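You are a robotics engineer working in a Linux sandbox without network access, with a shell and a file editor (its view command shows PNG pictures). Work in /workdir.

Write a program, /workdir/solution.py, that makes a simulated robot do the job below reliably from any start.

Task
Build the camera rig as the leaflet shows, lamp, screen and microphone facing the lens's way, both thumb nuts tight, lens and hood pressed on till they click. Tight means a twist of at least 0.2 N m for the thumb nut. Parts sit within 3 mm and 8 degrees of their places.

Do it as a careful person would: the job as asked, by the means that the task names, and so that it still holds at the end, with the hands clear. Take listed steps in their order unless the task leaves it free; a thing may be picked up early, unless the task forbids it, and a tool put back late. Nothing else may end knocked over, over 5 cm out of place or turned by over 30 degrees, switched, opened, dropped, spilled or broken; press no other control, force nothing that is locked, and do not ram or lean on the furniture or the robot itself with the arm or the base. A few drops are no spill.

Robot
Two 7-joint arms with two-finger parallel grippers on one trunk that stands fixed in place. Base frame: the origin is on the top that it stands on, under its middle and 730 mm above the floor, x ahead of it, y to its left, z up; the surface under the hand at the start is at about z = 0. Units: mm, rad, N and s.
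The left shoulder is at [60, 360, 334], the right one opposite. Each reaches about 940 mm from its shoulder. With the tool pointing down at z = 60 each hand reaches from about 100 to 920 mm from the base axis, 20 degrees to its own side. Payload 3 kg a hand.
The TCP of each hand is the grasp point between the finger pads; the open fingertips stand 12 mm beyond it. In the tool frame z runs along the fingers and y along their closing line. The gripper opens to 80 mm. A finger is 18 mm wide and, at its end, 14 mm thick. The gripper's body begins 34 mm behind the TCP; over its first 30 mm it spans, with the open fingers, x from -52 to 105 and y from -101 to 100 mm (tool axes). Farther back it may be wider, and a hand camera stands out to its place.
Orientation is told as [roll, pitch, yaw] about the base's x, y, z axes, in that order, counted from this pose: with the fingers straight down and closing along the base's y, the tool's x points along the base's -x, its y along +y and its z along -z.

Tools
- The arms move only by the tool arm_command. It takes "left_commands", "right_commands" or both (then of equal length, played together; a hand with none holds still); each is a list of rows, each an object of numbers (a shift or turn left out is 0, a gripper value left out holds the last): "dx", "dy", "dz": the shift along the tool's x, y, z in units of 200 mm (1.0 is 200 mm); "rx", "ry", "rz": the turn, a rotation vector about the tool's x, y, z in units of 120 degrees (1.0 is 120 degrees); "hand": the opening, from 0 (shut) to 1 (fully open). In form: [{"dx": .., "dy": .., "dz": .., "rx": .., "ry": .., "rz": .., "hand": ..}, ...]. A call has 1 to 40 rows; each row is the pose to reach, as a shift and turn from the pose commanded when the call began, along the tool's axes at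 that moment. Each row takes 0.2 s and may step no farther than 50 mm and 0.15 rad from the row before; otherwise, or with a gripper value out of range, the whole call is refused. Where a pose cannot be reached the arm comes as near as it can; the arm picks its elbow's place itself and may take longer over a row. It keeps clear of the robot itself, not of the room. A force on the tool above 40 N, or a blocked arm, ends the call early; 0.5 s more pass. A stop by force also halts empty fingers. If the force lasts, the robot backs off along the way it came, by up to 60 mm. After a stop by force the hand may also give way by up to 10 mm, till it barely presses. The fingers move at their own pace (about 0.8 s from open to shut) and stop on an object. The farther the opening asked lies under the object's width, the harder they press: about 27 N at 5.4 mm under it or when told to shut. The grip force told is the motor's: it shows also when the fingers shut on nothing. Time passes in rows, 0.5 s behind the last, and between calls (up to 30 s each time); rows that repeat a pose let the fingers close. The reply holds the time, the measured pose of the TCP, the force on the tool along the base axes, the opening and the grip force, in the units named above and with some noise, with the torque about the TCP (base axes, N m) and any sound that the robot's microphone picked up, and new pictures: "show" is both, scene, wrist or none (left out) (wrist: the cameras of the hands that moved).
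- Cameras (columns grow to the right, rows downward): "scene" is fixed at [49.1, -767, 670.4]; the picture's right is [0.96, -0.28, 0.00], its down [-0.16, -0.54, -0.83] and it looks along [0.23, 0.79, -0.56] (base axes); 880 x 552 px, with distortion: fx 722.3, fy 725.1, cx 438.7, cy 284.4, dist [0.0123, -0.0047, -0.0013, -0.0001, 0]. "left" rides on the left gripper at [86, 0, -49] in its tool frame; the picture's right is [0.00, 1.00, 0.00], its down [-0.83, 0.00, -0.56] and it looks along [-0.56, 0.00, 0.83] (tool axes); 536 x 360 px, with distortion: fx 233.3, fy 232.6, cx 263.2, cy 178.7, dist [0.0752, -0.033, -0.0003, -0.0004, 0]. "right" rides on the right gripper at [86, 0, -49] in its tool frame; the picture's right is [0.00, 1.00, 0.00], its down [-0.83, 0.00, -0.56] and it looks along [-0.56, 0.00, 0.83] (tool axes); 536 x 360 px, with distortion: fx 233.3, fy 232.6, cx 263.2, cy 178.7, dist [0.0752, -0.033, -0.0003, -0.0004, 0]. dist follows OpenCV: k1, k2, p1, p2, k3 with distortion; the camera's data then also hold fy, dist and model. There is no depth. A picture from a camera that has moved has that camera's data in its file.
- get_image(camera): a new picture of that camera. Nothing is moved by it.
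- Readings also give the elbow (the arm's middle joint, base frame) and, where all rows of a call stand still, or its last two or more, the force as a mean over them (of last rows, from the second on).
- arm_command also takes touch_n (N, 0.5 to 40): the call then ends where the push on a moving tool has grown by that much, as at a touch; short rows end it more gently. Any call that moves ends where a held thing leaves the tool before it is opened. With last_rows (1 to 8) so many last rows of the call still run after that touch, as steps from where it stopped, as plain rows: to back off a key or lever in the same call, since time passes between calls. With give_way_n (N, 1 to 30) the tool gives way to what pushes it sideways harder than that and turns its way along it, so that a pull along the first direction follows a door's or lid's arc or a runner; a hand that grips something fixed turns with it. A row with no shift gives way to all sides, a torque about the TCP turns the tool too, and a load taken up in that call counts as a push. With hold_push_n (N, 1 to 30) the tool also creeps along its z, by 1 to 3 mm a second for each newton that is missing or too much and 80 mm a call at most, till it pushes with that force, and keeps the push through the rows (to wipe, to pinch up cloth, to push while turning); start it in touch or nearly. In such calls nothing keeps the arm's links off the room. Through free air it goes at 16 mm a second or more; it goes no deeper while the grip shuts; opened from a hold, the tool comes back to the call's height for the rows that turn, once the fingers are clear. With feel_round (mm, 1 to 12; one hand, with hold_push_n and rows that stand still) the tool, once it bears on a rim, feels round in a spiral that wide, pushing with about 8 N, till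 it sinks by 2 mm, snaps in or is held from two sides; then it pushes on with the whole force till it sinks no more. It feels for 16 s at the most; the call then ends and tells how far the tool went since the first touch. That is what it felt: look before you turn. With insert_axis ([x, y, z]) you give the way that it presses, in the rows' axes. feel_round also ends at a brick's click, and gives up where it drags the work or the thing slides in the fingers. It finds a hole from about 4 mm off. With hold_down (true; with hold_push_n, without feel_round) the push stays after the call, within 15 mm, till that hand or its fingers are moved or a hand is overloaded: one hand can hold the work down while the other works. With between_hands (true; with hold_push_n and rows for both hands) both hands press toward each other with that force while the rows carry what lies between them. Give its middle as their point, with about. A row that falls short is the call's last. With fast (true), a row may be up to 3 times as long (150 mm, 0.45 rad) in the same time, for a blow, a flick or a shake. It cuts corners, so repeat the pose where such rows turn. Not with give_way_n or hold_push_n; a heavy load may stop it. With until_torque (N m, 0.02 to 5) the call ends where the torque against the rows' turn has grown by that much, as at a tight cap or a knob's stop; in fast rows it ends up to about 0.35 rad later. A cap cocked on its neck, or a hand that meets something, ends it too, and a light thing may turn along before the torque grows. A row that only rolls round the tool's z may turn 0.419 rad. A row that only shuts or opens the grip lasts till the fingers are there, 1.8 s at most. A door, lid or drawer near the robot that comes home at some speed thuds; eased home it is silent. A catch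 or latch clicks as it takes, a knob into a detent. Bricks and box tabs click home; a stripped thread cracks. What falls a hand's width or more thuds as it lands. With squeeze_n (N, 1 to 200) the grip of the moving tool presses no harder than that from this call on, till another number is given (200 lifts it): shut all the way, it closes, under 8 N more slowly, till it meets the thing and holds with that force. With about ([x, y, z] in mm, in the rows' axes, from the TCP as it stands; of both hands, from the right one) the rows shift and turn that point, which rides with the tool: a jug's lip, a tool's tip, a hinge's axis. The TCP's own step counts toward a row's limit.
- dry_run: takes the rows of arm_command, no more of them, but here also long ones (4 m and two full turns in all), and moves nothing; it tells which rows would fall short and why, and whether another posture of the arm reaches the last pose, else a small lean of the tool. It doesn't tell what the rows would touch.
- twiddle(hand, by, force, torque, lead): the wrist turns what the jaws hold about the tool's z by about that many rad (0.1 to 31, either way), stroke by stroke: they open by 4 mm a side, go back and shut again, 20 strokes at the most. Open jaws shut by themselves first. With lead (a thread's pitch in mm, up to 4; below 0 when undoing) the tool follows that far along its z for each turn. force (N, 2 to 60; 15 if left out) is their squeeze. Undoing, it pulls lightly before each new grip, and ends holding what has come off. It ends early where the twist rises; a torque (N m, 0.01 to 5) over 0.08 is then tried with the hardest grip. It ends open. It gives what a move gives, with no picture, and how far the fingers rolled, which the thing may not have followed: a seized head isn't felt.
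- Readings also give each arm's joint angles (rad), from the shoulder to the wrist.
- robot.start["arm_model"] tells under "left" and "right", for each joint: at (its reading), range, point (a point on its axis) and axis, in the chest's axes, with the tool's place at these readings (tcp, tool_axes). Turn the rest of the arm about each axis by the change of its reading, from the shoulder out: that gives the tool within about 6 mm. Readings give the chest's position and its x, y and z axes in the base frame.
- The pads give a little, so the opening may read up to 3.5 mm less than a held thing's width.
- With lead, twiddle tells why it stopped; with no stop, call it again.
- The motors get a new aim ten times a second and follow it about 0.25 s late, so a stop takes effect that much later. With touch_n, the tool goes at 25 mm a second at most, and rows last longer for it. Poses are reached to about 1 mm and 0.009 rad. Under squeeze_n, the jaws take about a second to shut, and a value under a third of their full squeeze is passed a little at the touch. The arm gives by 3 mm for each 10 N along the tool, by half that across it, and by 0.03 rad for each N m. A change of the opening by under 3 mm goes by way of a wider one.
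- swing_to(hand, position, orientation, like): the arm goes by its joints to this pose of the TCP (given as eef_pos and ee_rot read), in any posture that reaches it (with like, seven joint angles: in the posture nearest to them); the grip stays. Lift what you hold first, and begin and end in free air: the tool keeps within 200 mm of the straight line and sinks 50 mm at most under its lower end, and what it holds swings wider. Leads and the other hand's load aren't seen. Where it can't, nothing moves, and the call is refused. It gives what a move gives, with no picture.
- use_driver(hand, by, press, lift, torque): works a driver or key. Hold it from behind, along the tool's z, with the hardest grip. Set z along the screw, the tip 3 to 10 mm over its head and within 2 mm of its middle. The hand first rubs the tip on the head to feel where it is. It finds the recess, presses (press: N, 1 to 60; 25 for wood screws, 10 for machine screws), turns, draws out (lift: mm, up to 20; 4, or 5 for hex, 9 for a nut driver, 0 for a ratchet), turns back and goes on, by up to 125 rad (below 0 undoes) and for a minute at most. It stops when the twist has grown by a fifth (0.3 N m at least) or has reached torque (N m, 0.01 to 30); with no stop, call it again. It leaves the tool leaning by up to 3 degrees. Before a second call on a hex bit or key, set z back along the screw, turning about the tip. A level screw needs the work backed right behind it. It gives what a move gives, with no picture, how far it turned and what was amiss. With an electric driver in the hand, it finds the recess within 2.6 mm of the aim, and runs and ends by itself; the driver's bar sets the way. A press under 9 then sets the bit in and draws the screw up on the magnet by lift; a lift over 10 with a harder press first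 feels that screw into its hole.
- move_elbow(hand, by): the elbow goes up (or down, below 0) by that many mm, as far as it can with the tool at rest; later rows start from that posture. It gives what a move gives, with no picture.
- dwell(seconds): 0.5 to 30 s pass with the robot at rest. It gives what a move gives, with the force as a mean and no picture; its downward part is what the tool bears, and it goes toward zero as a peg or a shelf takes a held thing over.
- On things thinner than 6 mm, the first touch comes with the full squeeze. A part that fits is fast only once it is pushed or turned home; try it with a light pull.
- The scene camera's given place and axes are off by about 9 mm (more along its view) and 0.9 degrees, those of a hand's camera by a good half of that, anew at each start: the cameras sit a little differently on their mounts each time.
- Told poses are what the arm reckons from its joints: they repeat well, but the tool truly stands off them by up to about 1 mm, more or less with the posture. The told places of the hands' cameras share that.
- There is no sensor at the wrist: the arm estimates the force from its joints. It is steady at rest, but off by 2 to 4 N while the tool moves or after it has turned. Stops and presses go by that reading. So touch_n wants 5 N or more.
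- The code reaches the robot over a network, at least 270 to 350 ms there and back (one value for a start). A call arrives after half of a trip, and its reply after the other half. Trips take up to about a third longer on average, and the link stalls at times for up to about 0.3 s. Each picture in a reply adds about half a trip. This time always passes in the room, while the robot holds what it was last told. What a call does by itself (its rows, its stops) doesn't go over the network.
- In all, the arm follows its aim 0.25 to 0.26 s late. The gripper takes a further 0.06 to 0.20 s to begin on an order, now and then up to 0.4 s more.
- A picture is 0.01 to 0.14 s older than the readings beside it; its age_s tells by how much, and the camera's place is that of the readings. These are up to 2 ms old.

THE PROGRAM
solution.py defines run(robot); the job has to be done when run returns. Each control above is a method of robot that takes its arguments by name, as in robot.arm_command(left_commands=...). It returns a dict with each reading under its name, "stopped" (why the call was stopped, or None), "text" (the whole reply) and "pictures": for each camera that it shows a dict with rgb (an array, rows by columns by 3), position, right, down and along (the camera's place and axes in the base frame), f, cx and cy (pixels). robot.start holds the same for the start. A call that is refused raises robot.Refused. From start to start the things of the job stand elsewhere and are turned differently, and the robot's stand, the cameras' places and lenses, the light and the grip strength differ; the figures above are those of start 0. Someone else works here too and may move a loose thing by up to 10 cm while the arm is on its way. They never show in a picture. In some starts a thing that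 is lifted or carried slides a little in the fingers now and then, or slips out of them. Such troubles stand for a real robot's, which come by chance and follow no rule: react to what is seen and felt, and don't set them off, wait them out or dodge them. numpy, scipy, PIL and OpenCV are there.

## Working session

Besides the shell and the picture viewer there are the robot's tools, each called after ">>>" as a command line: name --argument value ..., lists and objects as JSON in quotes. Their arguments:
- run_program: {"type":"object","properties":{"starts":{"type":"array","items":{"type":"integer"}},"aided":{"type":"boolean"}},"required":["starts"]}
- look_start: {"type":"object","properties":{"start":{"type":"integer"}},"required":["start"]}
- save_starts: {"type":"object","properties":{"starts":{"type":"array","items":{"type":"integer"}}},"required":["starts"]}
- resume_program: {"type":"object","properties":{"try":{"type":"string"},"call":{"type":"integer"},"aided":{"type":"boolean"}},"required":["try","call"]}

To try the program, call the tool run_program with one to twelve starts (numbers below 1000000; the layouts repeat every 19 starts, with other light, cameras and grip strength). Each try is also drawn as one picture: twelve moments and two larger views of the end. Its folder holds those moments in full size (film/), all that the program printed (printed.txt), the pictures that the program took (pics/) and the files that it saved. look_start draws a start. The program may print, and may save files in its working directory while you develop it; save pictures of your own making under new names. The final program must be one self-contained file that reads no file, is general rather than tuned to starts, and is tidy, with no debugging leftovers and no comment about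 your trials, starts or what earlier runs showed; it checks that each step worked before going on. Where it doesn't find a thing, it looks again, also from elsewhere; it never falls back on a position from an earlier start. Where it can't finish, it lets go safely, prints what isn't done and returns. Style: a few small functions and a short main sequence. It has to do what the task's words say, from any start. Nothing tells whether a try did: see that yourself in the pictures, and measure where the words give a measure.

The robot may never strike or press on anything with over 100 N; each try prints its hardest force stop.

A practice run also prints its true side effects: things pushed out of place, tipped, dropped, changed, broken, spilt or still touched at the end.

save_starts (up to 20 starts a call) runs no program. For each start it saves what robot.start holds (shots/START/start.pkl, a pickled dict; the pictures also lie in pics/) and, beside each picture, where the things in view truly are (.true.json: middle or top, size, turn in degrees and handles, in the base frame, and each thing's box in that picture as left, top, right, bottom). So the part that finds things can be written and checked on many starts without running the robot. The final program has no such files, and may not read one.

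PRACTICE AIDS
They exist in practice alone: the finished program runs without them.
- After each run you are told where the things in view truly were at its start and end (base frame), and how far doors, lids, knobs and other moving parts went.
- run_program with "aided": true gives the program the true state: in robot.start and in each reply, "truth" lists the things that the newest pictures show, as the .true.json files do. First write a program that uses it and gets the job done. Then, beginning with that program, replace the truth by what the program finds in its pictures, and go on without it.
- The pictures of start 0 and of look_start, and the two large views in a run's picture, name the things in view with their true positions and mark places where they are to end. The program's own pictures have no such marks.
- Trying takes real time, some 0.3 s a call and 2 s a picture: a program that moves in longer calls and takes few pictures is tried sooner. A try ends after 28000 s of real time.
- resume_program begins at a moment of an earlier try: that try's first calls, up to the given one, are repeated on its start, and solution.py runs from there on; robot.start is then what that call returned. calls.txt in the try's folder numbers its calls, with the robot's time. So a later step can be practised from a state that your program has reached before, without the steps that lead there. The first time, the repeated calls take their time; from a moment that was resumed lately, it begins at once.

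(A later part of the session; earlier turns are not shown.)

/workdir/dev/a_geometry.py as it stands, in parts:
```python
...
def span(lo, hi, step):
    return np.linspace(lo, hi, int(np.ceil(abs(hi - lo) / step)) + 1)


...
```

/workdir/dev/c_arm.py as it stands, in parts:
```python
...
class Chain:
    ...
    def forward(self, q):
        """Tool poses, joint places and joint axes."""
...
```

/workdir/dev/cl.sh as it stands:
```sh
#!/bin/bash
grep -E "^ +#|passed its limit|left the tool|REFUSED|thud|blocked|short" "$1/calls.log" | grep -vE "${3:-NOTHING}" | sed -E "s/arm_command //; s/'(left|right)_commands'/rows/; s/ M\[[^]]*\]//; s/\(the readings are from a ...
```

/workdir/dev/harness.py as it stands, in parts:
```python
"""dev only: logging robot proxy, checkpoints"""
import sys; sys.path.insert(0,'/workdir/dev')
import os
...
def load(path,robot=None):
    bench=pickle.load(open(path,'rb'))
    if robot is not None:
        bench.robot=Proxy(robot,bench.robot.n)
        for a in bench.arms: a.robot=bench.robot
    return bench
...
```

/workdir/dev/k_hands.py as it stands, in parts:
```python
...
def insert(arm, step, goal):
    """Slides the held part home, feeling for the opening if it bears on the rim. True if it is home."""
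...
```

View /workdir/runs/016_start14/film.png

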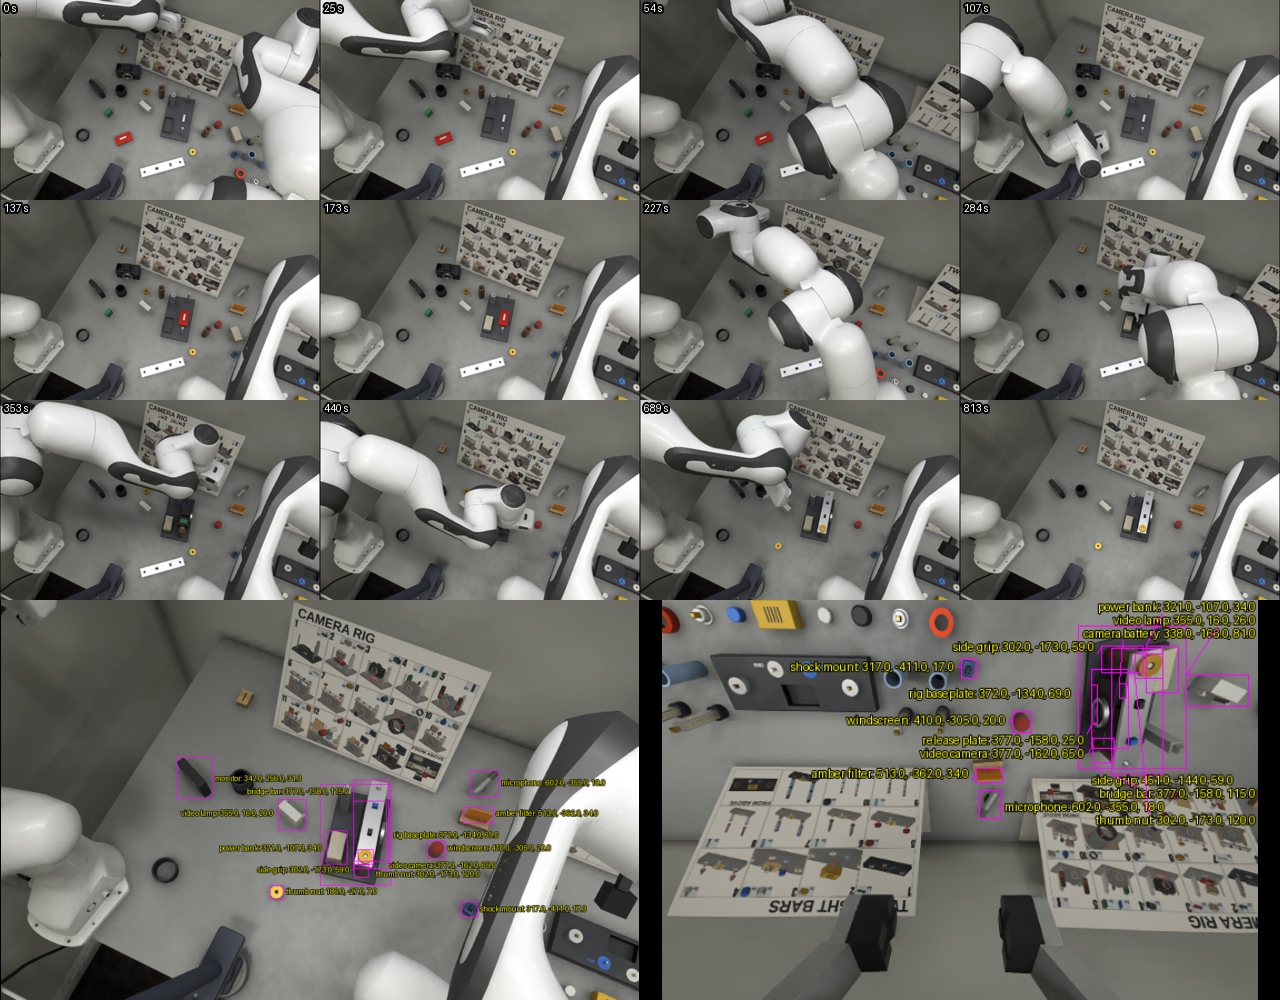

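```bash
cd /workdir; cat > /tmp/k1.py <<'E'
import sys; sys.path.insert(0,'/workdir/dev')
from harness import *
from m_main import *
b=load('/workdir/runs/016_start14/ck_0110_3.pkl'); ch=b.arms[1].chain
a=np.array([0.871, 0.663, 0.14, 1.386, -1.36, 0.86, -1.375]); c=np.array([0.344, -0.052, -0.171, 2.634, 1.244, 1.134, 0.627]); m=np.array([0.602, 0.824, -0.049, 1.281, 0.0, 2.082, -0.028])
for s in span(0,1,.1):
    T=ch.forward((a+s*(c-a))[None])[0][0]; print(round(s,2),a+s*(c-a),T[:3,3],Rotation.from_matrix((T@TOOL_DOWN)[:3,:3]).as_euler('xyz'))
T=ch.forward(m[None])[0][0]; print(T[:3,3],Rotation.from_matrix((T@TOOL_DOWN)[:3,:3]).as_euler('xyz'))
E
python3 /tmp/k1.py; grep -h swing runs/016_start10/calls.log | head -60 | cut -c1-110 | head -5
```

```text
0.0 [ 0.87  0.66  0.14  1.39 -1.36  0.86 -1.38] [588.81 258.74 313.04] [ 0.    1.05 -3.1 ]
0.1 [ 0.82  0.59  0.11  1.51 -1.1   0.89 -1.17] [601.77 188.01 281.43] [-0.27  0.81  2.63]
0.2 [ 0.77  0.52  0.08  1.64 -0.84  0.91 -0.97] [600.95 117.82 252.2 ] [-0.32  0.57  2.22]
0.3 [ 0.71  0.45  0.05  1.76 -0.58  0.94 -0.77] [587.24  52.29 226.85] [-0.27  0.36  1.83]
0.4 [ 0.66  0.38  0.02  1.89 -0.32  0.97 -0.57] [563.07  -4.96 206.58] [-0.14  0.22  1.43]
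0.5 [ 0.61  0.31 -0.02  2.01 -0.06  1.   -0.37] [532.13 -51.44 192.27] [0.02 0.18 1.  ]
0.6 [ 0.55  0.23 -0.05  2.13  0.2   1.02 -0.17] [498.88 -86.26 184.33] [0.18 0.23 0.58]
0.7 [ 0.5   0.16 -0.08  2.26  0.46  1.05  0.03] [ 467.83 -110.38  182.66] [0.3  0.37 0.15]
0.8 [ 0.45  0.09 -0.11  2.38  0.72  1.08  0.23] [ 442.71 -126.52  186.61] [ 0.35  0.58 -0.27]
0.9 [ 0.4   0.02 -0.14  2.51  0.98  1.11  0.43] [ 425.77 -138.71  194.94] [ 0.29  0.82 -0.74]
1.0 [ 0.34 -0.05 -0.17  2.63  1.24  1.13  0.63] [ 417.36 -151.57  205.91] [-0.    1.04 -1.38]
[505.96 -81.17 184.1 ] [-0.02  1.05  0.56]
3 t4 swing_to {'hand': 'right', 'position': [330.0, -430.0, 480.0]} -> [ 330.  -430.2  480.2] F[ 0.9  0.  -0.6
4 t6 swing_to {'hand': 'left', 'position': [490.47, 454.24, 367.98]} -> [490.2 454.9 367.9] F[-1.5 -1.3 -1.1] 
6 t9 swing_to {'hand': 'left', 'position': [515.7, 386.0, 342.0]} -> [515.6 385.4 342.3] F[-1.8  0.7 -0.8] M[0
8 t11 swing_to {'hand': 'left', 'position': [461.17, 380.0, 315.27]} -> [461.1 380.1 315.2] F[ 0.   0.3 -1.6] 
10 t14 swing_to {'hand': 'left', 'position': [316.66, 300.0, 312.71]} -> [316.5 300.3 312.6] F[-0.2  0.5 -0.3]
```

```bash
cd /workdir; dev/cl.sh runs/016_start3 170 "^ +# (off|opening)" | head -150
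```

```text
##### shut in []
##### set aside release plate 26
===== pick release plate right w32 tilt -0 cost 0.7
close-up release plate [0.98] [0.22 -0.29 0.04]
grip [0.64] [-0.55 0.07 -0.23 -0.22 -0.47 0.08]
put down [-0.3 -0.2 0.1 0.3 0.1 0.2]
close-up release plate [0.89] [0.02 0.04 0.01]
===== pick release plate right w32 tilt 48 cost 1.2
close-up release plate [0.42, 0.35, 0.37] [0.64 -2.46 0.03]
!!!!! the release plate is not where it was
look again release plate 0.92 [300.28 208.6 0 ]
===== pick release plate right w32 tilt 48 cost 0.9
!!!!! the right arm finds no clear way
===== pick release plate right w70 tilt 24 cost 0.9
close-up release plate [1.1] [0.45 -0.38 0.12]
grip [0.84] [0.19 0.16 -0.53 -0.08 -1.01 0.07]
rig [0.76 0.84] base [0.5 -0.5 0.1 0 0 -0.1] mount [-0.1 -0.1 0.1 0 0 0 ] [0 0 0 0 -0.2 0 ]
rig [0.75 0.77] base [-0.4 -0.3 0.1 0 0 0.2] mount [-0.1 0 0 0 0 0 ] [-0.1 0 0.1 -0.1 -0.2 0 ]
push 4 [0.2 0.3 5 0 -0.1 0 ] TOUCH 
push -7 [0.3 0.4 -0.3 0 -0.1 0 ] TOUCH 
rig [0.81 0.68] base [0.2 -0.2 0 0 0 0 ] mount [0 0 0 0 0 0]
seated release plate 0.82 0.36 [-0.1 -0.3 -3 0.7 1.3 -0.3]
rig [0.81 0.67] base [0 0 0 0 0 0] mount [0 0 0 0 0 0]
===== pick power bank left w32 tilt -0 cost 0.5
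close-up power bank [0.73, 0.63, 0.63] [0.2 -1.76 2.14]
grip [0.36, 0.35, 0.36] [-1.33 0.17 0.39 -0.14 -0.36 0.14]
rig [0.68 0.37 0.89] base [0 1.4 0 0 0 0 ] mount [0 0 0 0 0 0] [0 0 0 0 0.1 0 ]
rig [0.61 0.43 0.78] base [0.3 -0.1 -0.2 0 0 -0.1] mount [0 0.1 -0.2 0 -0.1 0 ] [0 0 -0.1 0.1 0.1 -0.1]
push 8 [0.8 0.1 9.2 -0.3 0.1 0.2] 
push 3 [0.8 -0.4 2.2 -0.2 0 0.2] 
push -7 [0.9 0.2 0.3 -0.1 -0.1 0.2] TOUCH 
rig [0.75 0.64 0.89] base [-0.3 0.1 0 0 0 0.1] mount [0 0 0 0 0 0]
seated power bank 0.71 0.65 [-1.7 0.5 1.3 0.3 1.4 -0.1]
rig [0.75 0.64 0.89] base [0 0 0 0 0 0] mount [0 0 0 0 0 0]
===== pick camera left w53 tilt -0 cost 0.8
close-up camera [0.77] [0.1 0.95 0.16]
grip [0.47, 0.35, 0.35] [-0.06 0.1 -0.31 -0.02 -0.5 -0.03]
rig [0.72 0.47 0.79 0.76] base [-0.6 0.3 0.1 0 0 0.1] mount [0 -0.1 0.2 0 0 0 ] [0 0 0.1 0 0 -0.1]
rig [0.7 0.36 0.71 0 ] base [0 0 0.1 0 0 0 ] mount [0 -0.1 0.1 0 0 0 ] [0 0 0 0.1 0 0 ]
push 5 [-0.2 0 5.2 -0.1 0 -0.1] 
push -7 [-0.1 -0.2 0.3 -0.1 -0.1 -0.1] TOUCH 
rig [0.67 0.66 0 0.54] base [-0.2 -0.1 0 0 0 -0.2] mount [0 0 0.1 0 0 0 ]
seated camera 0.54 0.30 [-0.1 0.2 0 -0.1 0 0.1]
rig [0.67 0.66 0 0.54] base [0 0 0 0 0 0] mount [0 0 0.1 0 0 0 ]
===== pick memory card right w2.2 tilt -0 cost 0.5
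close-up memory card [0.81] [0.04 0.55 -0.68]
grip [0.57] [1.04 0.12 0.53 0.01 -0.54 0.03]
rig [0.77 0.56 0.74 0 0.78] base [0.2 -0.3 0 0 0 0.2] mount [0 0 0 0 0 0] [0 0 0 0 0 0]
rig [0.78 0.22 0.23 0.25 0.76] base [0.1 -0.2 0.2 0 0 -0.1] mount [0.1 -0.2 0.2 0.1 0 0 ] [0 0 0 0 0 0]
push 16 [-0.3 -0.1 16 -0.2 0.1 -0.1] 
push 3 [-0.2 -0.2 2.7 -0.2 0.1 -0.1] 
push -7 [-0.4 0.4 0.4 -0.2 0.1 -0.1] TOUCH 
rig [0.77 0.83 0 0.76 0.47] base [-0.1 0.2 0.1 0 0 0 ] mount [0 -0.1 0.2 0 0 0 ]
seated memory card 0.59 0.23 [0 -0.1 0.4 0.1 0.2 2.4]
rig [0.76 0.83 0 0.76 0.5 ] base [0 0 0.1 0 0 0 ] mount [0 -0.1 0.2 0 0 0 ]
===== pick battery right w30 tilt 12 cost 0.3
close-up battery [1.36] [0.03 0.22 -0.45]
grip [0.78] [1.13 0.08 0.04 -0.12 -1.45 -0.02]
rig [0.66 0.79 0.84 0 0.68 0.3 ] base [-0.3 -0.2 -0.4 0 0 -0.3] mount [-0.1 0.1 -0.1 0.1 0 0 ] [0.3 0 -0.5 0.1 -0.3 0 ]
rig [0.7 0.66 0.84 0 0.67 0.3 ] base [0.2 -0.4 -0.3 0 0 0 ] mount [-0.1 0 -0.1 0 0 0 ] [0.1 0 -0.4 0 -0.1 -0.1]
push 26 [0.2 -0.1 26.2 0.2 0.1 0 ] 
push 3 [0.1 -0.1 2.7 0.2 0 0.1] 
push -7 [0.3 -0.1 1 0 0 0 ] TOUCH 
rig [0.74 0.86 0 0.7 0.68 0.75] base [-0.1 -0.1 -0.1 0 0 0.1] mount [0 0.1 -0.2 0 0.1 0 ]
seated battery 0.76 0.37 [0.3 0.1 0.7 0.1 0.3 0.2]
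rig [0.74 0.86 0 0.7 0.68 0.75] base [0 0 -0.1 0 0 0 ] mount [0 0.1 -0.2 0 0.1 0 ]
===== pick side grip right w27.8 tilt 24 cost 0.3
close-up side grip [0.89] [-0.09 0.77 0 ]
grip [0.77] [0.26 0.18 -0.52 0.05 -0.24 0.05]
rig [0.73 0.77 0.92 0 0.82 0.61 0.82] base [-0.5 0.2 -0.3 0 0 0 ] mount [0 0 -0.3 0 0 0 ] [0 0 -0.1 0.2 0 0.1]
rig [0.73 0.74 0.89 0 0.79 0.6 0.8 ] base [0.7 -0.3 -0.2 0 0 0 ] mount [0 0 -0.2 -0.1 0 0 ] [-0.1 0 -0.1 0.2 -0.1 0.1]
push 101 [0.3 0.2 101.1 0 0.1 -0.3] 
push 3 [0.2 0.3 2.5 0 0.1 -0.3] 
push -7 [0.5 0.1 0.8 0 0.1 -0.3] TOUCH 
rig [0.69 0.68 0.75 0 0.73 0 0.56] base [-0.4 0.3 -0.1 0 0 0.1] mount [0 0 -0.2 0 0 0 ]
seated side grip 0.70 0.31 [0.1 -0.1 1.1 0 0.1 0 ]
rig [0.68 0.68 0.75 0 0.73 0 0.57] base [0 0 -0.1 0 0 0 ] mount [0 0 -0.2 0 0 0 ]
===== pick side grip left w27.8 tilt -0 cost 0.4
close-up side grip [1.04] [0.96 0.45 0 ]
grip [0.77] [-0.09 0.51 -0.15 -0.16 0.06 0.01]
rig [0.63 0.79 0 0 0 0.69 0.63 0 ] base [0.8 1.3 -0.2 0 0 -0.4] mount [-0.3 0 -0.3 0.1 0 0 ] [-0.2 0 -0.1 0.2 0.2 0 ]
rig [0.65 0.8 0 0 0 0.67 0.59 0 ] base [0 0.3 -0.2 0 0 0 ] mount [-0.3 0.1 -0.3 0.1 0.1 0.1] [-0.2 0 -0.2 0.2 0.2 0 ]
push 101 [0.4 0 101.2 0 -0.1 0 ] 
push 3 [0.5 0.1 3 0 -0.1 0 ] 
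push -7 [0.8 -0.1 0.6 0 -0.1 0 ] TOUCH 
rig [0.59 0.77 0 0 0 0.53 0.63 0 ] base [0.3 -0.3 0 0 0 0.3] mount [0 0 0 0 0.1 0.1]
seated side grip 0.78 0.31 [0.9 -0.2 -0.2 -0.1 -0.2 0 ]
rig [0.59 0.77 0 0 0 0.53 0.63 0 ] base [0 0 0 0 0 0] mount [0 0 0 0 0.1 0.1]
===== pick bridge bar left w36 tilt 12 cost 1.2
close-up bridge bar [1.05] [0.27 0.96 -0.13]
grip [0.75] [0.42 0.72 -0.05 -0.2 -0.62 0.16]
rig [0.74 0.75 0 0 0.83 0 0 0 0 ] base [-0.6 -1.1 0.1 0 0 -0.1] mount [0 0 0.1 0 0 0 ] [-0.1 0 0.2 0 0 -0.1]
rig [0.73 0.77 0 0 0.79 0 0.4 0 0 ] base [-0.2 0.6 0.1 0 0 0 ] mount [0 0 0.1 0 0 0 ] [0 0 0.1 0 0.1 0 ]
push 10 [0.2 -0.3 10.2 -0.2 0 0.1] 
push 3 [0.5 -0.3 4.5 -0.2 0.3 0.1] 
push -7 [1 0.6 0.1 0 -0.5 0.2] TOUCH 
rig [0.64 0.82 0 0 0.7 0 0.55 0 0 ] base [1 0 -0.1 0 0 0.2] mount [0 0 -0.2 -0.1 0 0 ]
seated bridge bar 0.83 0.35 [0.3 0 -0.3 0 -0.3 0.1]
rig [0.64 0.82 0 0 0.7 0 0.55 0 0 ] base [0.1 0 -0.1 0 0 0 ] mount [0 0.1 -0.2 -0.1 0 0 ]
===== pick thumb nut left w27 tilt -0 cost 0.8
close-up thumb nut [0.8] [0.97 -0.09 0 ]
grip [0.46, 0.34, 0.34] [0.86 0.46 -1.41 -0.03 0.67 0.02]
rig [0.66 0.49 0.82 0 0.32 0.73 0 0.55 0 0 ] base [-0.6 0.3 0.1 0 0 0 ] mount [-0.3 0.1 0.1 0.1 0 0 ] [0.2 0 0.2 0 -0.1 0 ]
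rig [0.68 0.55 0.88 0 0.31 0.67 0 0.54 0 0 ] base [0.3 -0.4 0.2 0 0 0 ] mount [-0.3 0 0.1 0 0 0 ] [0.1 0 0.3 0 -0.1 0 ]
on rod [-0.9 -0.4 7.9 0 -0.2 -0.1]
twiddled [0.4 -0.7 2.8 0.7 -0.9 -141.4] 18.15 None
twiddled [0.8 -0.4 0.3 0.3 -0.4 -142.7] 15.71 None
twiddled [-16.8 -2.7 -3.2 -0.5 1.1 36 ] 6.28 the grip shut on nothing
twiddled [-26.4 -9.7 -3.3 -0.6 1.2 36 ] 0.00 the jaws are shut, and hold nothing
twiddled [-26.4 -9.9 -3.3 -0.7 1.5 36 ] 0.00 the grip shut on nothing
!!!!! the thumb nut is not where it was
look again thumb nut 0.43 [549.63 55.65 0 ]
look again thumb nut 0.38 [256.6 -351.13 0 ]
look again thumb nut 0.38 [249.85 -350.15 0 ]
```

```bash
cd /workdir; for s in 3 1 14 10; do echo "== $s"; grep -E "twiddle|on rod" runs/016_start$s/calls.log | cut -c1-330 | sed -E "s/\{'hand': //; s/'lead.*0.33\}//"; done; grep -A22 "fingers rolled" runs/016_start3/texts.log | grep -vE "^(left|right|chest)" | head -30 | cut -c1-400
```

```text
== 3
      # on rod [-0.9 -0.4  7.9 -0.  -0.2 -0.1]
258 t552 twiddle 'left', 'by': 20,  -> [400.1  87.7 128.4] F[-0.1  0.3  0.4] M[-0.04 -0.11 -0.26] o40.9 g0.1  {'fingers rolled': 18.151, 'strokes': 7}
      # twiddled [   0.4   -0.7    2.8    0.7   -0.9 -141.4] 18.15 None
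259 t617 twiddle 'left', 'by': 20,  -> [400.4  87.2 125.9] F[-1.9  0.2  0.7] M[-0.05 -0.26 -0.26] o40.9 g0.0  {'fingers rolled': 15.708, 'strokes': 6}
      # twiddled [   0.8   -0.4    0.3    0.3   -0.4 -142.7] 15.71 None
260 t673 twiddle 'left', 'by': 20,  -> [397.6 102.4 122.4] F[-12.7   0.3   1.4] M[-0.19  0.16 -0.34] o36.2 g8.0 the grip shut on nothing {'fingers rolled': 6.283, 'strokes': 3}
      # twiddled [-16.8  -2.7  -3.2  -0.5   1.1  36. ] 6.28 the grip shut on nothing
261 t675 twiddle 'left', 'by': 20,  -> [390.  111.5 122.3] F[-9.7  8.7  0.5] M[ 0.15 -0.03 -0.19] o0.0 g31.7 the jaws are shut, and hold nothing {'fingers rolled': 0.0, 'strokes': 0}
      # twiddled [-26.4  -9.7  -3.3  -0.6   1.2  36. ] 0.00 the jaws are shut, and hold nothing
262 t676 twiddle 'left', 'by': 20,  -> [389.9 111.4 122.3] F[-1.1  0.   2.5] M[ 0.19 -0.14 -0.17] o0.0 g31.9 the grip shut on nothing {'fingers rolled': 0.0, 'strokes': 0}
      # twiddled [-26.4  -9.9  -3.3  -0.7   1.5  36. ] 0.00 the grip shut on nothing
== 1
      # on rod [-0.3 -0.   7.6 -0.1 -0.   0.1]
301 t658 twiddle 'left', 'by': 20,  -> [392.1   4.3 130.3] F[-0.8  0.4 -3.3] M[-0.17 -0.06 -0.1 ] o41.7 g0.0  {'fingers rolled': 18.326, 'strokes': 7}
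      # twiddled [   0.4   -0.8    4.    -0.1   -0.2 -150.8] 18.33 None
302 t720 twiddle 'left', 'by': 20,  -> [392.    4.6 129.5] F[-0.6  1.5 -3.2] M[-0.02 -0.23 -0.2 ] o41.4 g0.0  {'fingers rolled': 16.406, 'strokes': 6}
      # twiddled [ -0.   -1.2   3.2  -0.4  -0.6 168.9] 16.41 None
303 t769 twiddle 'left', 'by': 20,  -> [392.    4.8 130.2] F[-0.3  1.7 -5.5] M[-0.26 -0.13 -0.22] o41.7 g0.0 the twist at the wrist rose to the torque asked for {'fingers rolled': 7.679, 'strokes': 5}
      # twiddled [ -0.3   0.    3.9   0.8   0.7 -98.2] 7.68 the twist at the wrist rose to the torque asked for
== 14
      # on rod [ 0.1  0.5  7.8 -0.2  0.1 -0. ]
261 t546 twiddle 'left', 'by': 20,  -> [ 302.6 -173.6  131. ] F[ 1.1  0.7 -0.7] M[-0.32  0.09  0.13] o41.3 g0.0  {'stops so far': '1, the hardest at 40 N', 'fingers rolled': 16.755, 'strokes': 6}
      # twiddled [  0.2   0.2   5.   -0.2   0.2 -60.2] 16.75 None
262 t607 twiddle 'left', 'by': 20,  -> [ 302.5 -173.   128.6] F[0.6 1.9 0.1] M[-0.34  0.03  0.13] o40.8 g0.1  {'stops so far': '1, the hardest at 40 N', 'fingers rolled': 15.708, 'strokes': 6}
      # twiddled [  0.6  -0.2   2.6  -1.    0.5 -60.4] 15.71 None
263 t654 twiddle 'left', 'by': 20,  -> [ 302.  -173.4  128.3] F[ 0.7  1.8 -1. ] M[-0.16 -0.1   0.2 ] o40.7 g0.0 the twist at the wrist rose to the torque asked for {'stops so far': '1, the hardest at 40 N', 'fingers rolled': 7.034, 'strokes': 5}
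      # twiddled [-0.1  0.6  2.3 -0.5  1.2 75.2] 7.03 the twist at the wrist rose to the torque asked for
== 10
      # on rod [ 0.3 -0.   7.8 -0.1 -0.1  0.2]
270 t573 twiddle 'left', 'by': 20,  -> [423.8   3.8 130.6] F[ 0.3  1.3 -0.3] M[-0.06 -0.04  0.04] o40.8 g0.1  {'fingers rolled': 18.675, 'strokes': 7}
      # twiddled [  -1.3   -2.3    3.9   -0.9    0.5 -170.7] 18.68 None
271 t636 twiddle 'left', 'by': 20,  -> [423.2   4.4 128.2] F[ 1.  -0.7 -1.3] M[0.06 0.   0.05] o40.8 g0.0  {'fingers rolled': 15.708, 'strokes': 6}
      # twiddled [  -1.8   -3.     1.5   -0.9    0.6 -171.1] 15.71 None
272 t672 twiddle 'left', 'by': 20,  -> [422.9   4.1 128. ] F[-0.3  0.   0.4] M[-0.08 -0.13 -0.05] o40.1 g0.0 the twist at the wrist rose to the torque asked for {'fingers rolled': 4.747, 'strokes': 4}
      # twiddled [ -0.1  -3.4   1.3   0.3   0.3 -86.6] 4.75 the twist at the wrist rose to the torque asked for
      # on rod [ 0.1 -0.   6.9  0.1  0.2  0.3]
309 t806 twiddle 'left', 'by': 20,  -> [ 386.7 -143.9  129.3] F[ 0.9  0.5 -0.5] M[-0.34  0.13 -0.14] o40.8 g0.0  {'fingers rolled': 19.897, 'strokes': 7}
      # twiddled [ -2.3   0.1   2.4   0.4  -0.9 119.3] 19.90 None
310 t868 twiddle 'left', 'by': 20,  -> [ 386.5 -143.4  125.9] F[ 1.2 -0.2  0.8] M[-0.15  0.17  0.03] o40.8 g0.0  {'fingers rolled': 15.708, 'strokes': 6}
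      # twiddled [ -2.7   0.2  -1.1  -0.   -0.8 119. ] 15.71 None
311 t903 twiddle 'left', 'by': 20,  -> [ 385.7 -143.3  125.7] F[ 1.4 -0.3  1.5] M[-0.53  0.35 -0.26] o40.8 g0.1 the twist at the wrist rose to the torque asked for {'fingers rolled': 3.403, 'strokes': 4}
      # twiddled [ -1.6  -2.9  -1.3   0.4   0.  -80.2] 3.40 the twist at the wrist rose to the torque asked for
fingers rolled: 18.151
strokes: 7
--- 259
clock: 617.4
--
fingers rolled: 15.708
strokes: 6
--- 260
clock: 672.6
--
fingers rolled: 6.283
strokes: 3
stopped: the grip shut on nothing
--- 261
clock: 675.1
--
fingers rolled: 0.0
strokes: 0
stopped: the jaws are shut, and hold nothing
--- 262
clock: 676.2
fingers rolled: 0.0
strokes: 0
stopped: the grip shut on nothing
--- 263
clock: 677.6
```

```bash
cd /workdir; awk '/^--- (258|259|260)$/{p=1;print;next} /^--- /{p=0} p' runs/016_start3/texts.log | grep -vE "^(right|chest)" | cut -c1-300; sed -n '/^25[0-8] /p' runs/016_start3/calls.log | cut -c1-200; ls runs/016_start3/film runs/016_start3/views | tail -30 | tr '\n' ' '
```

```text
--- 258
clock: 552.3
left_eef_pos: [400.1, 87.7, 128.4]
left_ee_rot: [0.014, -0.005, 2.311]
left_force: [-0.1, 0.3, 0.4]
left_mean force: [-0.27, 0.31, 0.51]
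left_wrist_torque: [-0.04, -0.11, -0.26]
left_opening: 40.9
left_gripper_force: 0.1
left_joint angles: [0.241, 0.079, 0.422, 2.611, -0.044, 0.468, -3.271]
left_elbow: [149.0, 303.0, 643.1]
fingers rolled: 18.151
strokes: 7
--- 259
clock: 617.4
left_eef_pos: [400.4, 87.2, 125.9]
left_ee_rot: [0.005, -0.007, 2.288]
left_force: [-1.9, 0.2, 0.7]
left_mean force: [-1.9, 0.13, 0.73]
left_wrist_torque: [-0.05, -0.26, -0.26]
left_opening: 40.9
left_gripper_force: 0.0
left_joint angles: [0.122, 0.093, 0.536, 2.608, -0.096, 0.464, -3.253]
left_elbow: [154.2, 305.9, 642.0]
fingers rolled: 15.708
strokes: 6
--- 260
clock: 672.6
left_eef_pos: [397.6, 102.4, 122.4]
left_ee_rot: [-0.004, 0.012, -0.876]
left_force: [-12.7, 0.3, 1.4]
left_mean force: [-3.11, 3.56, 1.09]
left_wrist_torque: [-0.19, 0.16, -0.34]
left_opening: 36.2
left_gripper_force: 8.0
left_joint angles: [0.236, 0.072, 0.405, 2.641, -0.065, 0.449, -0.178]
left_elbow: [148.1, 306.2, 643.8]
fingers rolled: 6.283
strokes: 3
stopped: the grip shut on nothing
250 t477 swing_to {'hand': 'left', 'position': [297.19, -151.94, 177.15]} -> [ 297.5 -152.1  177.1] F[ 0.9  0.4 -1. ] M[ 0.04  0.13 -0.19] o26.2 g40.6  
251 t480 swing_to {'hand': 'left', 'position': [401.04, 86.71, 158.43]} -> [400.8  87.4 158.2] F[-1.4  0.3 -0.1] M[ 0.04 -0.19 -0.15] o26.2 g41.2  
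252 get_image {'camera': 'left'}
253 t482 arm_command {'left_commands': 1} -> [400.8  86.8 146.7] F[-0.9  0.4 -0.8] M[ 0.08  0.03 -0.13] o26.2 g41.3  
254 t483 arm_command {'left_commands': 3, 'touch_n': 9} -> [401.   86.5 135.7] F[0.2 0.9 0.7] M[-0.12 -0.01  0.07] o26.2 g41.1  
255 get_image {'camera': 'left'}
256 t485 arm_command {'left_commands': 1, 'touch_n': 9} -> [400.3  86.6 135.2] F[ 1.8  2.7 -0.9] M[-0.01  0.12  0.07] o26.0 g41.2  
257 t486 arm_command {'left_commands': 12, 'touch_n': 6} -> [400.1  86.9 133.5] F[-0.4 -0.1  0.7] M[ 0.13  0.01 -0.02] o26.0 g40.8 stopped in row 4 (left hand): the force on the tool changed by as muc
258 t552 twiddle {'hand': 'left', 'by': 20, 'lead': 1.25, 'torque': 0.33} -> [400.1  87.7 128.4] F[-0.1  0.3  0.4] M[-0.04 -0.11 -0.26] o40.9 g0.1  {'fingers rolled': 18.151, 'strokes': 7}
0301.pkl 0303.pkl 0305.pkl 0307.pkl 0309.pkl 0311.pkl 0313.pkl 0315.pkl 0318.pkl 0320.pkl 0322.pkl 0324.pkl 0326.pkl 0328.pkl 0330.pkl 0332.pkl 0334.pkl 0336.pkl 0339.pkl 0341.pkl 0343.pkl 0345.pkl 0347.pkl 0349.pkl 0351.pkl 0353.pkl 0355.pkl 0357.pkl 0359.pkl 0361.pkl 
```

```bash
cd /workdir; for s in 1 14 10; do echo "=========== $s"; dev/cl.sh runs/016_start$s 130 "^ +# (off|opening|rig|twiddled|on rod|push (3|[1-9][0-9]+|4|5|8) )" | sed -E 's/===== //' | awk '/^pick/{printf "\n%s",$0;next}{printf " | %s",$0}' | sed -E 's/close-up [a-z ]+/cu /g; s/seated [a-z ]+/seat /g' | cut -c1-900; echo; done
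```

```text
=========== 1
 | ##### shut in [microphone] | ##### set aside microphone 0
pick microphone right w19 tilt 24 cost 0.7 | cu [0.91] [0 0.14 0.13] | grip [0.73] [-0.76 -0.03 0.31 -0.03 0.64 0.09] | put down [0.2 -0.4 -0.5 0.1 -0.1 0.1] | cu [1.04] [-0.36 1.44 -0.08]
pick release plate left w32 tilt 48 cost 0.9 | cu [0.81] [-0.88 0.88 0 ] | !!!!! the left hand cannot get to its place
pick release plate left w70 tilt 24 cost 0.9 | cu [0.92] [0.01 -0.02 0.12] | grip [0.82] [0.5 0.3 0.21 0 -0.85 0 ] | push -7 [-0.1 0.1 0.1 0 -0.1 -0.1] TOUCH  | seat 0.76 0.34 [0.3 -0.6 -2.9 0.1 1 -0.3]
pick power bank left w32 tilt 12 cost 0.8 | cu [1.25] [-0.49 -0.12 -0.02] | grip [0.38, 0.23, 0.26] [-0.38 0.08 0.04 0.26 -2.17 -0.03] | push -7 [0.7 -0.6 0.4 -0.3 0 0.1] TOUCH  | seat 0.82 0.60 [0 0.3 0.3 -0.1 -0.3 0.5]
pick camera left w53 tilt 12 cost 0.2 | cu [0.87] [0.82 0.66 -0.08] | grip [0.47, 0.34, 0.35] [0.8 -0.03 -0.64 -0.06 -0.33 0.12] | push -7 [0.2 -0.3 1.9 0.1 0 -0.3] TOUCH  | seat 0.67 0.36 [0.1 0.3 -0.1 0 -0.2 0 ]
pick memory card left w2.2 tilt 36 cost 0.4 | cu [0.65, 0.47, 0.47] [-0.22 4.69 0 ] | grip [0.0, -0.12, 0.24] [4.53 -2.38 1.5 0.18 10.07 -0.06] | !!!!! the memory card has slid in the fingers | grip [0.75] [0.78 0.22 -0.26 -0.31 -0.29 0.09] | felt [-2 -0.7 22.4 0 0.1 1.8] None  | !!!!! the left hand cannot get to its place | grip [0.76] [0.35 0.33 -0.45 -0.41 -0.43 0.07] | felt [3.7 -6.3 11.2 -0.4 0.3 0.2] row 2 : it sank and bears again, or is held from two sides | push -7 [2.2 -5.9 10.3 -0.4 0.6 0 ] TOUCH  | grip [0.29, 0.19, -0.1] [-2.87 0.52 -2.21 -0.77 -1.6 0.03] | push -7 [0.2 -0.9 8.6 0.1 -0.2 0 ] TOUCH  | grip [0.48, -0.11, -0.09] [-3.64 0.82 -2.72 -1.61 -2.25 0.06] | !!!!! the memory card has slid in the fingers | grip [0.04, -0.07, -0.04] [-0.12 -0.36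 0.94 0 -0.4 0 ] | push -7 [-1.6 0.3 1.1 -0.3 0.3 -0.1] TOUCH  | seat 0.30 0.68 [0 0 0 0 0 0]
pick battery right w30 tilt 12 cost 0.5 | cu [1.29] [-0.65 0.21 0.55] | grip [0.79] [1.44 -0.05 -0.79 0.05 -2.05 0.05] | push -7 [0.7 -0.4 1 0.2 -0.5 0.2] TOUCH  | seat 0.77 0.52 [0 -0.1 0.9 -0.4 1.1 0.1]
pick side grip right w27.8 tilt 12 cost 0.3 | cu [0.9] [-0.48 0.51 0 ] | grip [0.83] [-0.55 -0.04 -0.65 0.09 0.04 0.02] | push -7 [0.4 -0.4 0.3 -0.2 -0.1 0.1] TOUCH  | seat 0.57 0.17 [-0.6 0.6 0.2 0.3 0.3 0 ]
pick side grip right w27.8 tilt -0 cost 0.3 | cu [0.83] [0.36 0.04 0 ] | grip [0.49, 0.41, 0.37] [-1.31 -0.06 0.35 0.07 -0.99 0.02] | !!!!! the right hand cannot get to its place | 246 swing_to {hand: right, position: [396.36, -146.42, 363.83]} REFUSED it found no way there; nothing moved | !!!!! the right arm does not get through: it found no way there; nothing moved | grip [0.51, 0.4, 0.39] [-1.22 -0.04 0.06 0.03 -1.12 0.02] | felt [3.5 -0.1 30.6 0 -1.1 0 ] None  | push -7 [3.6 0 -0.7 0 -1.1 0 ] TOUCH  | seat 0.40 0.53 [-1.4 -1 -1.6 -0.6 0.1 0 ]
pick bridge bar left w36 tilt 12 cost 1.2 | cu [1.05] [0.92 0.37 -0.01] | grip [0.78] [0.89 0.58 -0.97 -0.15 -0.35 0.1 ] | push -7 [0.4 0.3 0.5 0.1 -0.2 -0.1] TOUCH  | seat 0.83 0.36 [0.1 0.1 -0.2 0.1 -0.4 -0.2]
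pick thumb nut left w27 tilt -0 cost 0.8 | cu [0.85] [1.24 -0.3 0 ] | grip [0.51, 0.41, 0.39] [0.42 0.39 -0.73 0 0.26 0.01] | !!!!! the thumb nut is not where it was | look again thumb nut 0.29 [553.3 139.74 0 ] | look again thumb nut 0.47 [244.74 -582.36 0 ] | look again thumb nut 0.48 [245.07 -582.74 0 ]

=========== 14
 | ##### shut in []
pick release plate left w70 tilt 36 cost 1.1 | cu [0.85] [-0.99 0.23 -0.14] | grip [0.7] [0.19 0.06 0.31 -0.11 -1.09 0 ] | push -7 [-0.2 0.5 0 0 0.1 0.1] TOUCH  | seat 0.79 0.34 [0.3 -0.6 -3.5 -1.3 -0.6 0.2]
pick power bank right w32 tilt 12 cost 1.4 | cu [1.3] [-0.61 -0.4 0.01] | grip [0.52, 0.47, 0.46] [0.72 -0.24 -1.67 0.28 -1.41 -0.03] | push -7 [0 -0.2 1.9 -0.2 -0.3 0.3] TOUCH  | seat 0.92 0.87 [-0.2 0 0.4 -0.5 0 -0.1]
pick camera left w53 tilt 12 cost 0.5 | cu [0.89] [1.14 1.11 -0.27] | grip [0.62] [1.07 0.15 -0.58 -0.28 -0.39 0.22] | push -7 [0.2 -0.1 0.6 0.2 -0.1 -0.2] TOUCH  | seat 0.69 0.50 [0 0 0 -0.1 0 0 ]
pick memory card right w2.2 tilt 60 cost 1.1 | cu [0.88] [0.18 -1.2 0.41] | 122 t230 swing_to {hand: right, position: [417.16, -152.12, 205.83]} -> [505.6 -81.7 184 ] F[2.5 -5.8 3.8] o1.6 g23.8 stopped : th | !!!!! the right arm does not get through: stopped : the force on the tool passed its limit at 40 N  | grip [0.0, -0.12, -0.12] [-0.03 0 -0.45 0 0.01 0 ] | push -7 [-0.9 0.2 1.2 0.1 0 -0.1] TOUCH  | seat 0.67 0.64 [-0.5 -0.1 -0.1 0 0.2 0 ]
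pick battery right w30 tilt 36 cost 0.6 | cu [1.18] [0.66 -0.08 -0.09] | grip [0.73] [1.49 -0.07 -0.8 0.07 -1.01 0.07] | push -7 [-0.2 0.3 1.5 0.1 -0.1 0.2] TOUCH  | seat 0.83 0.90 [-0.1 0 -6.2 -0.1 0.1 0.2]
pick side grip left w27.8 tilt -0 cost 0.4 | cu [0.9] [1.28 0.4 0 ] | grip [0.72] [-1.03 0.5 -0.01 -0.07 0.63 -0.03] | push -7 [0.6 -0.4 0.6 -0.1 0 0.2] TOUCH  | seat 0.73 0.27 [-0.6 0 -0.4 0 -0.1 0 ]
pick side grip left w27.8 tilt -0 cost 0.3 | cu [1.0] [-0.1 -0.7 0 ] | grip [0.45, 0.36, 0.35] [-0.6 0.3 0.18 -0.4 0.46 -0.01] | push -7 [-0.1 -0.2 0.5 0 -0.1 0.1] TOUCH  | seat 0.51 0.32 [0.2 0 0.5 0.2 0 0 ]
pick bridge bar left w36 tilt -0 cost 1.0 | cu [1.08] [0.23 -0.91 0.01] | grip [0.42, 0.57, 0.57] [-0.89 1.09 -0.27 -0.1 -0.22 -0.09] | push -7 [-0.1 -0.4 0.9 0.1 -0.3 0 ] TOUCH  | seat 0.79 0.40 [-0.6 0 -0.7 0.1 0.4 -0.2]
pick thumb nut left w27 tilt -0 cost 0.8 | cu [0.76] [-0.26 -1.14 0 ] | grip [0.22, 0.23, 0.19] [-8.96 0.75 2.28 0.02 3.2 -0.06] | !!!!! the thumb nut has slid in the fingers | grip [0.39, 0.27, 0.26] [-0.61 0.06 0.63 -0.06 -1 -0.07] | put down [-0.1 0.2 -2.5 0.3 -0.1 0.2] | cu [0.68, 0.58, 0.58] [-9.82 0.19 0 ]
pick thumb nut left w27 tilt -0 cost 0.8 | cu [0.78] [-0.39 -1.17 0 ] | grip [0.38, 0.34, 0.27] [-0.41 0.38 -0.76 -0.09 0.49 -0.01] | !!!!! the thumb nut is not where it was | look again thumb nut 0.16 [424.13 -317.05 0 ] | look again thumb nut 0.41 [397.97 -459.04 0 ] | look again thumb nut 0.40 [251.34 -569.77 0 ]

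=========== 10
 | ##### shut in []
pick release plate left w32 tilt 48 cost 0.9 | cu [0.79] [-0.5 0.88 -0.58] | grip [0.75] [-3.66 -0.05 3.55 -0.22 -1.98 0.1 ] | !!!!! the release plate has slid in the fingers | grip [0.8] [-1.49 0.02 1.03 -0.01 -0.93 -0.12] | push -7 [0.2 0.3 -2.6 -0.2 0.2 0.1] TOUCH  | seat 0.79 0.49 [0.2 1.1 -3.5 1.8 1.2 0.4]
pick power bank right w32 tilt 12 cost 0.6 | cu [0.34, 0.41, 0.41] [-4.15 0.52 9.59] | !!!!! the power bank is not where it was | look again power bank 1.15 [551.06 -392.27 0 ]
pick power bank right w32 tilt 12 cost 0.3 | cu [1.14] [1.19 -0.1 -0.48] | grip [0.57] [0.73 -0.31 -2 0.32 -2.75 -0.25] | push -7 [-0.1 0 3.6 -0.2 -0.2 -0.1] TOUCH  | grip [0.61] [0.46 -0.3 -1.58 0.7 -2.61 -0.07] | push -7 [0.2 0 3.2 0.1 0.1 0.1] TOUCH  | grip [0.62] [0.29 -0.29 -1.22 0.96 -2.59 0.1 ] | felt [0.6 0 2.2 -0.8 -1.4 0 ] row 2 : it sank and bears again, or is held from two sides | push -7 [0.6 -0.2 1.9 -0.8 -1.6 0 ] TOUCH  | seat 0.87 0.62 [-0.1 0.1 0.4 0.1 -0.2 0.1]
pick camera left w53 tilt 12 cost 0.4 | cu [0.93] [0.86 1.5 -0.19] | grip [0.56] [0.07 0.31 0.14 0.14 -0.55 0.34] | push -7 [0 0 0.8 -0.1 0 0.2] TOUCH  | seat 0.69 0.35 [-0.5 0.2 0.2 -0.1 0.1 0.2]
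pick memory card left w2.2 tilt -0 cost 0.2 | cu [0.96] [-1.36 0.06 -0.43] | grip [0.38, 0.31, 0.18] [-2.35 0.49 -0.11 -0.36 -1.32 0.15] | felt [1.1 2.1 0.6 0.4 -0.2 0.2] row 2 : it sank and bears again, or is held from two sides | push -7 [1.5 2.5 0.6 0.5 -0.3 0.1] TOUCH  | seat 0.64 0.36 [0.6 -0.3 0 0.3 -0.4 1 ]
pick battery right w30 tilt -0 cost 0.4 | cu [1.07] [0.98 0.26 -0.35] | grip [0.64] [2.01 -0.25 -0.78 0.13 -1.94 -0.03] | push -7 [1.9 0.3 -0.1 -0.1 -0.4 0 ] TOUCH  | seat 0.74 0.37 [0.2 -0.2 1.1 0 1.4 0 ]
pick side grip right w27.8 tilt 36 cost 0.3 | cu [1.02] [0.41 1.18 0 ] | grip [0.7] [0.58 -0.22 -0.14 0.28 -0.28 0.19] | push -7 [0.7 -0.3 1.3 0 -0.2 -0.3] TOUCH  | seat 0.67 0.65 [-0.1 0 0.9 -0.2 0 0 ]
pick side grip left w27.8 tilt -0 cost 0.5 | cu [1.05] [1.09 0.23 0 ] | grip [0.79] [-0.41 0.51 -0.44 -0.04 0.48 -0.02] | push -7 [0.2 0.1 0.5 -0.1 0.2 0.3] TOUCH  | seat 0.80 0.26 [0.3 -0.1 0.2 -0.1 -0.2 0 ]
pick bridge bar right w36 tilt 12 cost 1.1 | cu [1.11] [-1.09 1.03 0.03] | grip [0.8] [-1.25 -0.27 3.49 0.18 -0.73 0.09] | push -7 [-0.2 0.2 0.4 0.1 0.1 0 ] TOUCH  | seat 0.88 0.38 [-0.1 0.1 -0.5 0 0.7 0 ]
pick thumb nut left w27 tilt -0 cost 1.1 | cu [0.73, 0.63, 0.63] [0.78 -1.26 0 ] | grip [0.42, 0.29, 0.3] [-1.03 0.37 0.11 -0.15 -0.3 -0.02] | seat 0.67 0.31 [-0.2 0.4 0.6 0.2 0.2 0 ] | ##### set aside thumb nut 48
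pick thumb nut right w27 tilt 48 cost 1.0 | cu [0.68, 0.58, 0.58] [0.4 1.41 0 ] | grip [0.76] [0.64 -0.18 -0.08 0.04 -0.85 0.01] | put down [0.4 0.4 0.7 -0.2 -0.3 0.1] | cu [0.99] [0.01 -0.41 0 ]
pick thumb nut left w27 tilt -0 cost 1.1 | cu [0.89] [-0.33 -0.51 0 ] | grip [0.42, 0.25, 0.26] [-1.76 0.4 0.48 -0.08 -0.62 -0.04] | seat 0.64 0.24 [-1 0.2 1.3 0.2 0.2 0 ]
pick lens right w48 tilt -24 cost 0.7 | cu [0.7, 0.6, 0.6] [-0.32 0.32 0 ] | grip [0.64] [0.52 -0.05 -1.02 -0.07 0.63 0.04] | push -7 [-1.2 -0.3 0.1 -0.1 -0.1 0 ] TOUCH snap | seat 0.63 0.38 [0 1.2 0.4 0.6 0.1 0 ]
pick hood right w53.6 tilt -24 cost 0.8 | cu [1.14] [-0.29 0.96 0 ] | grip [0.83] [0.89 -0.16 -1.02 0.12 -0.24 -0.05] | push -7 [-0.9 -0.2 1.1 -0.2 -0.3 -0.2] TOUCH snap | seat 0.77 0.72 [-0.1 -0.1 0.5 0 0.1 0 ]
pick shock mount right w24 tilt 12 cost 0.7 | cu [1.04] [-1.55 -0.18 -0.25] | grip [0.64] [0.29 -0.07 -0.16 -0.05 0.29 -0.09] | push -7 [0.2 -0.2 0.1 0 -0.1 -0.1] TOUCH  | seat 0.86 0.54 [-0.3 0.2 -0.8 0 0.4 0.5]
pick lamp left w56 tilt 12 cost 0.6 | cu [0.32, 0.21, 0.21] [3.95 -4.96 7.33] | !!!!! the lamp is not where it was | look again lamp 1.16 [262.87 -185.99 0 ]
pick lamp left w56 tilt 24 cost 0.6 | cu [0.98] [-1.15 1.15 0.24] | 397 swing_to {hand: left, position: [291.33, -46.12, 387.87]} REFUSED it found no way there; nothing moved | !!!!! the left arm does not get through: it found no way there; nothing moved | 398 swing_to {hand: left, position: [291.33, -46.12, 387.87]} REFUSED it found no way there; nothing moved | !!!!! the left arm does not get through: it found no way there; nothing moved | 399 swing_to {hand: left, position: [291.33, -46.12, 387.87]} REFUSED it found no way there; nothing moved | !!!!! the left arm does not get through: it found no way there; nothing moved | 400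 swing_to {hand: left, position: [291.33, -46.12, 387.87]} REFUSED it found no way there; nothing moved | !!!!! the left arm does not get through: it found no way there; nothing moved | 401 swing_to {hand: left, position: [291.33, -46.12, 387.87]} REFUSED it fou
```

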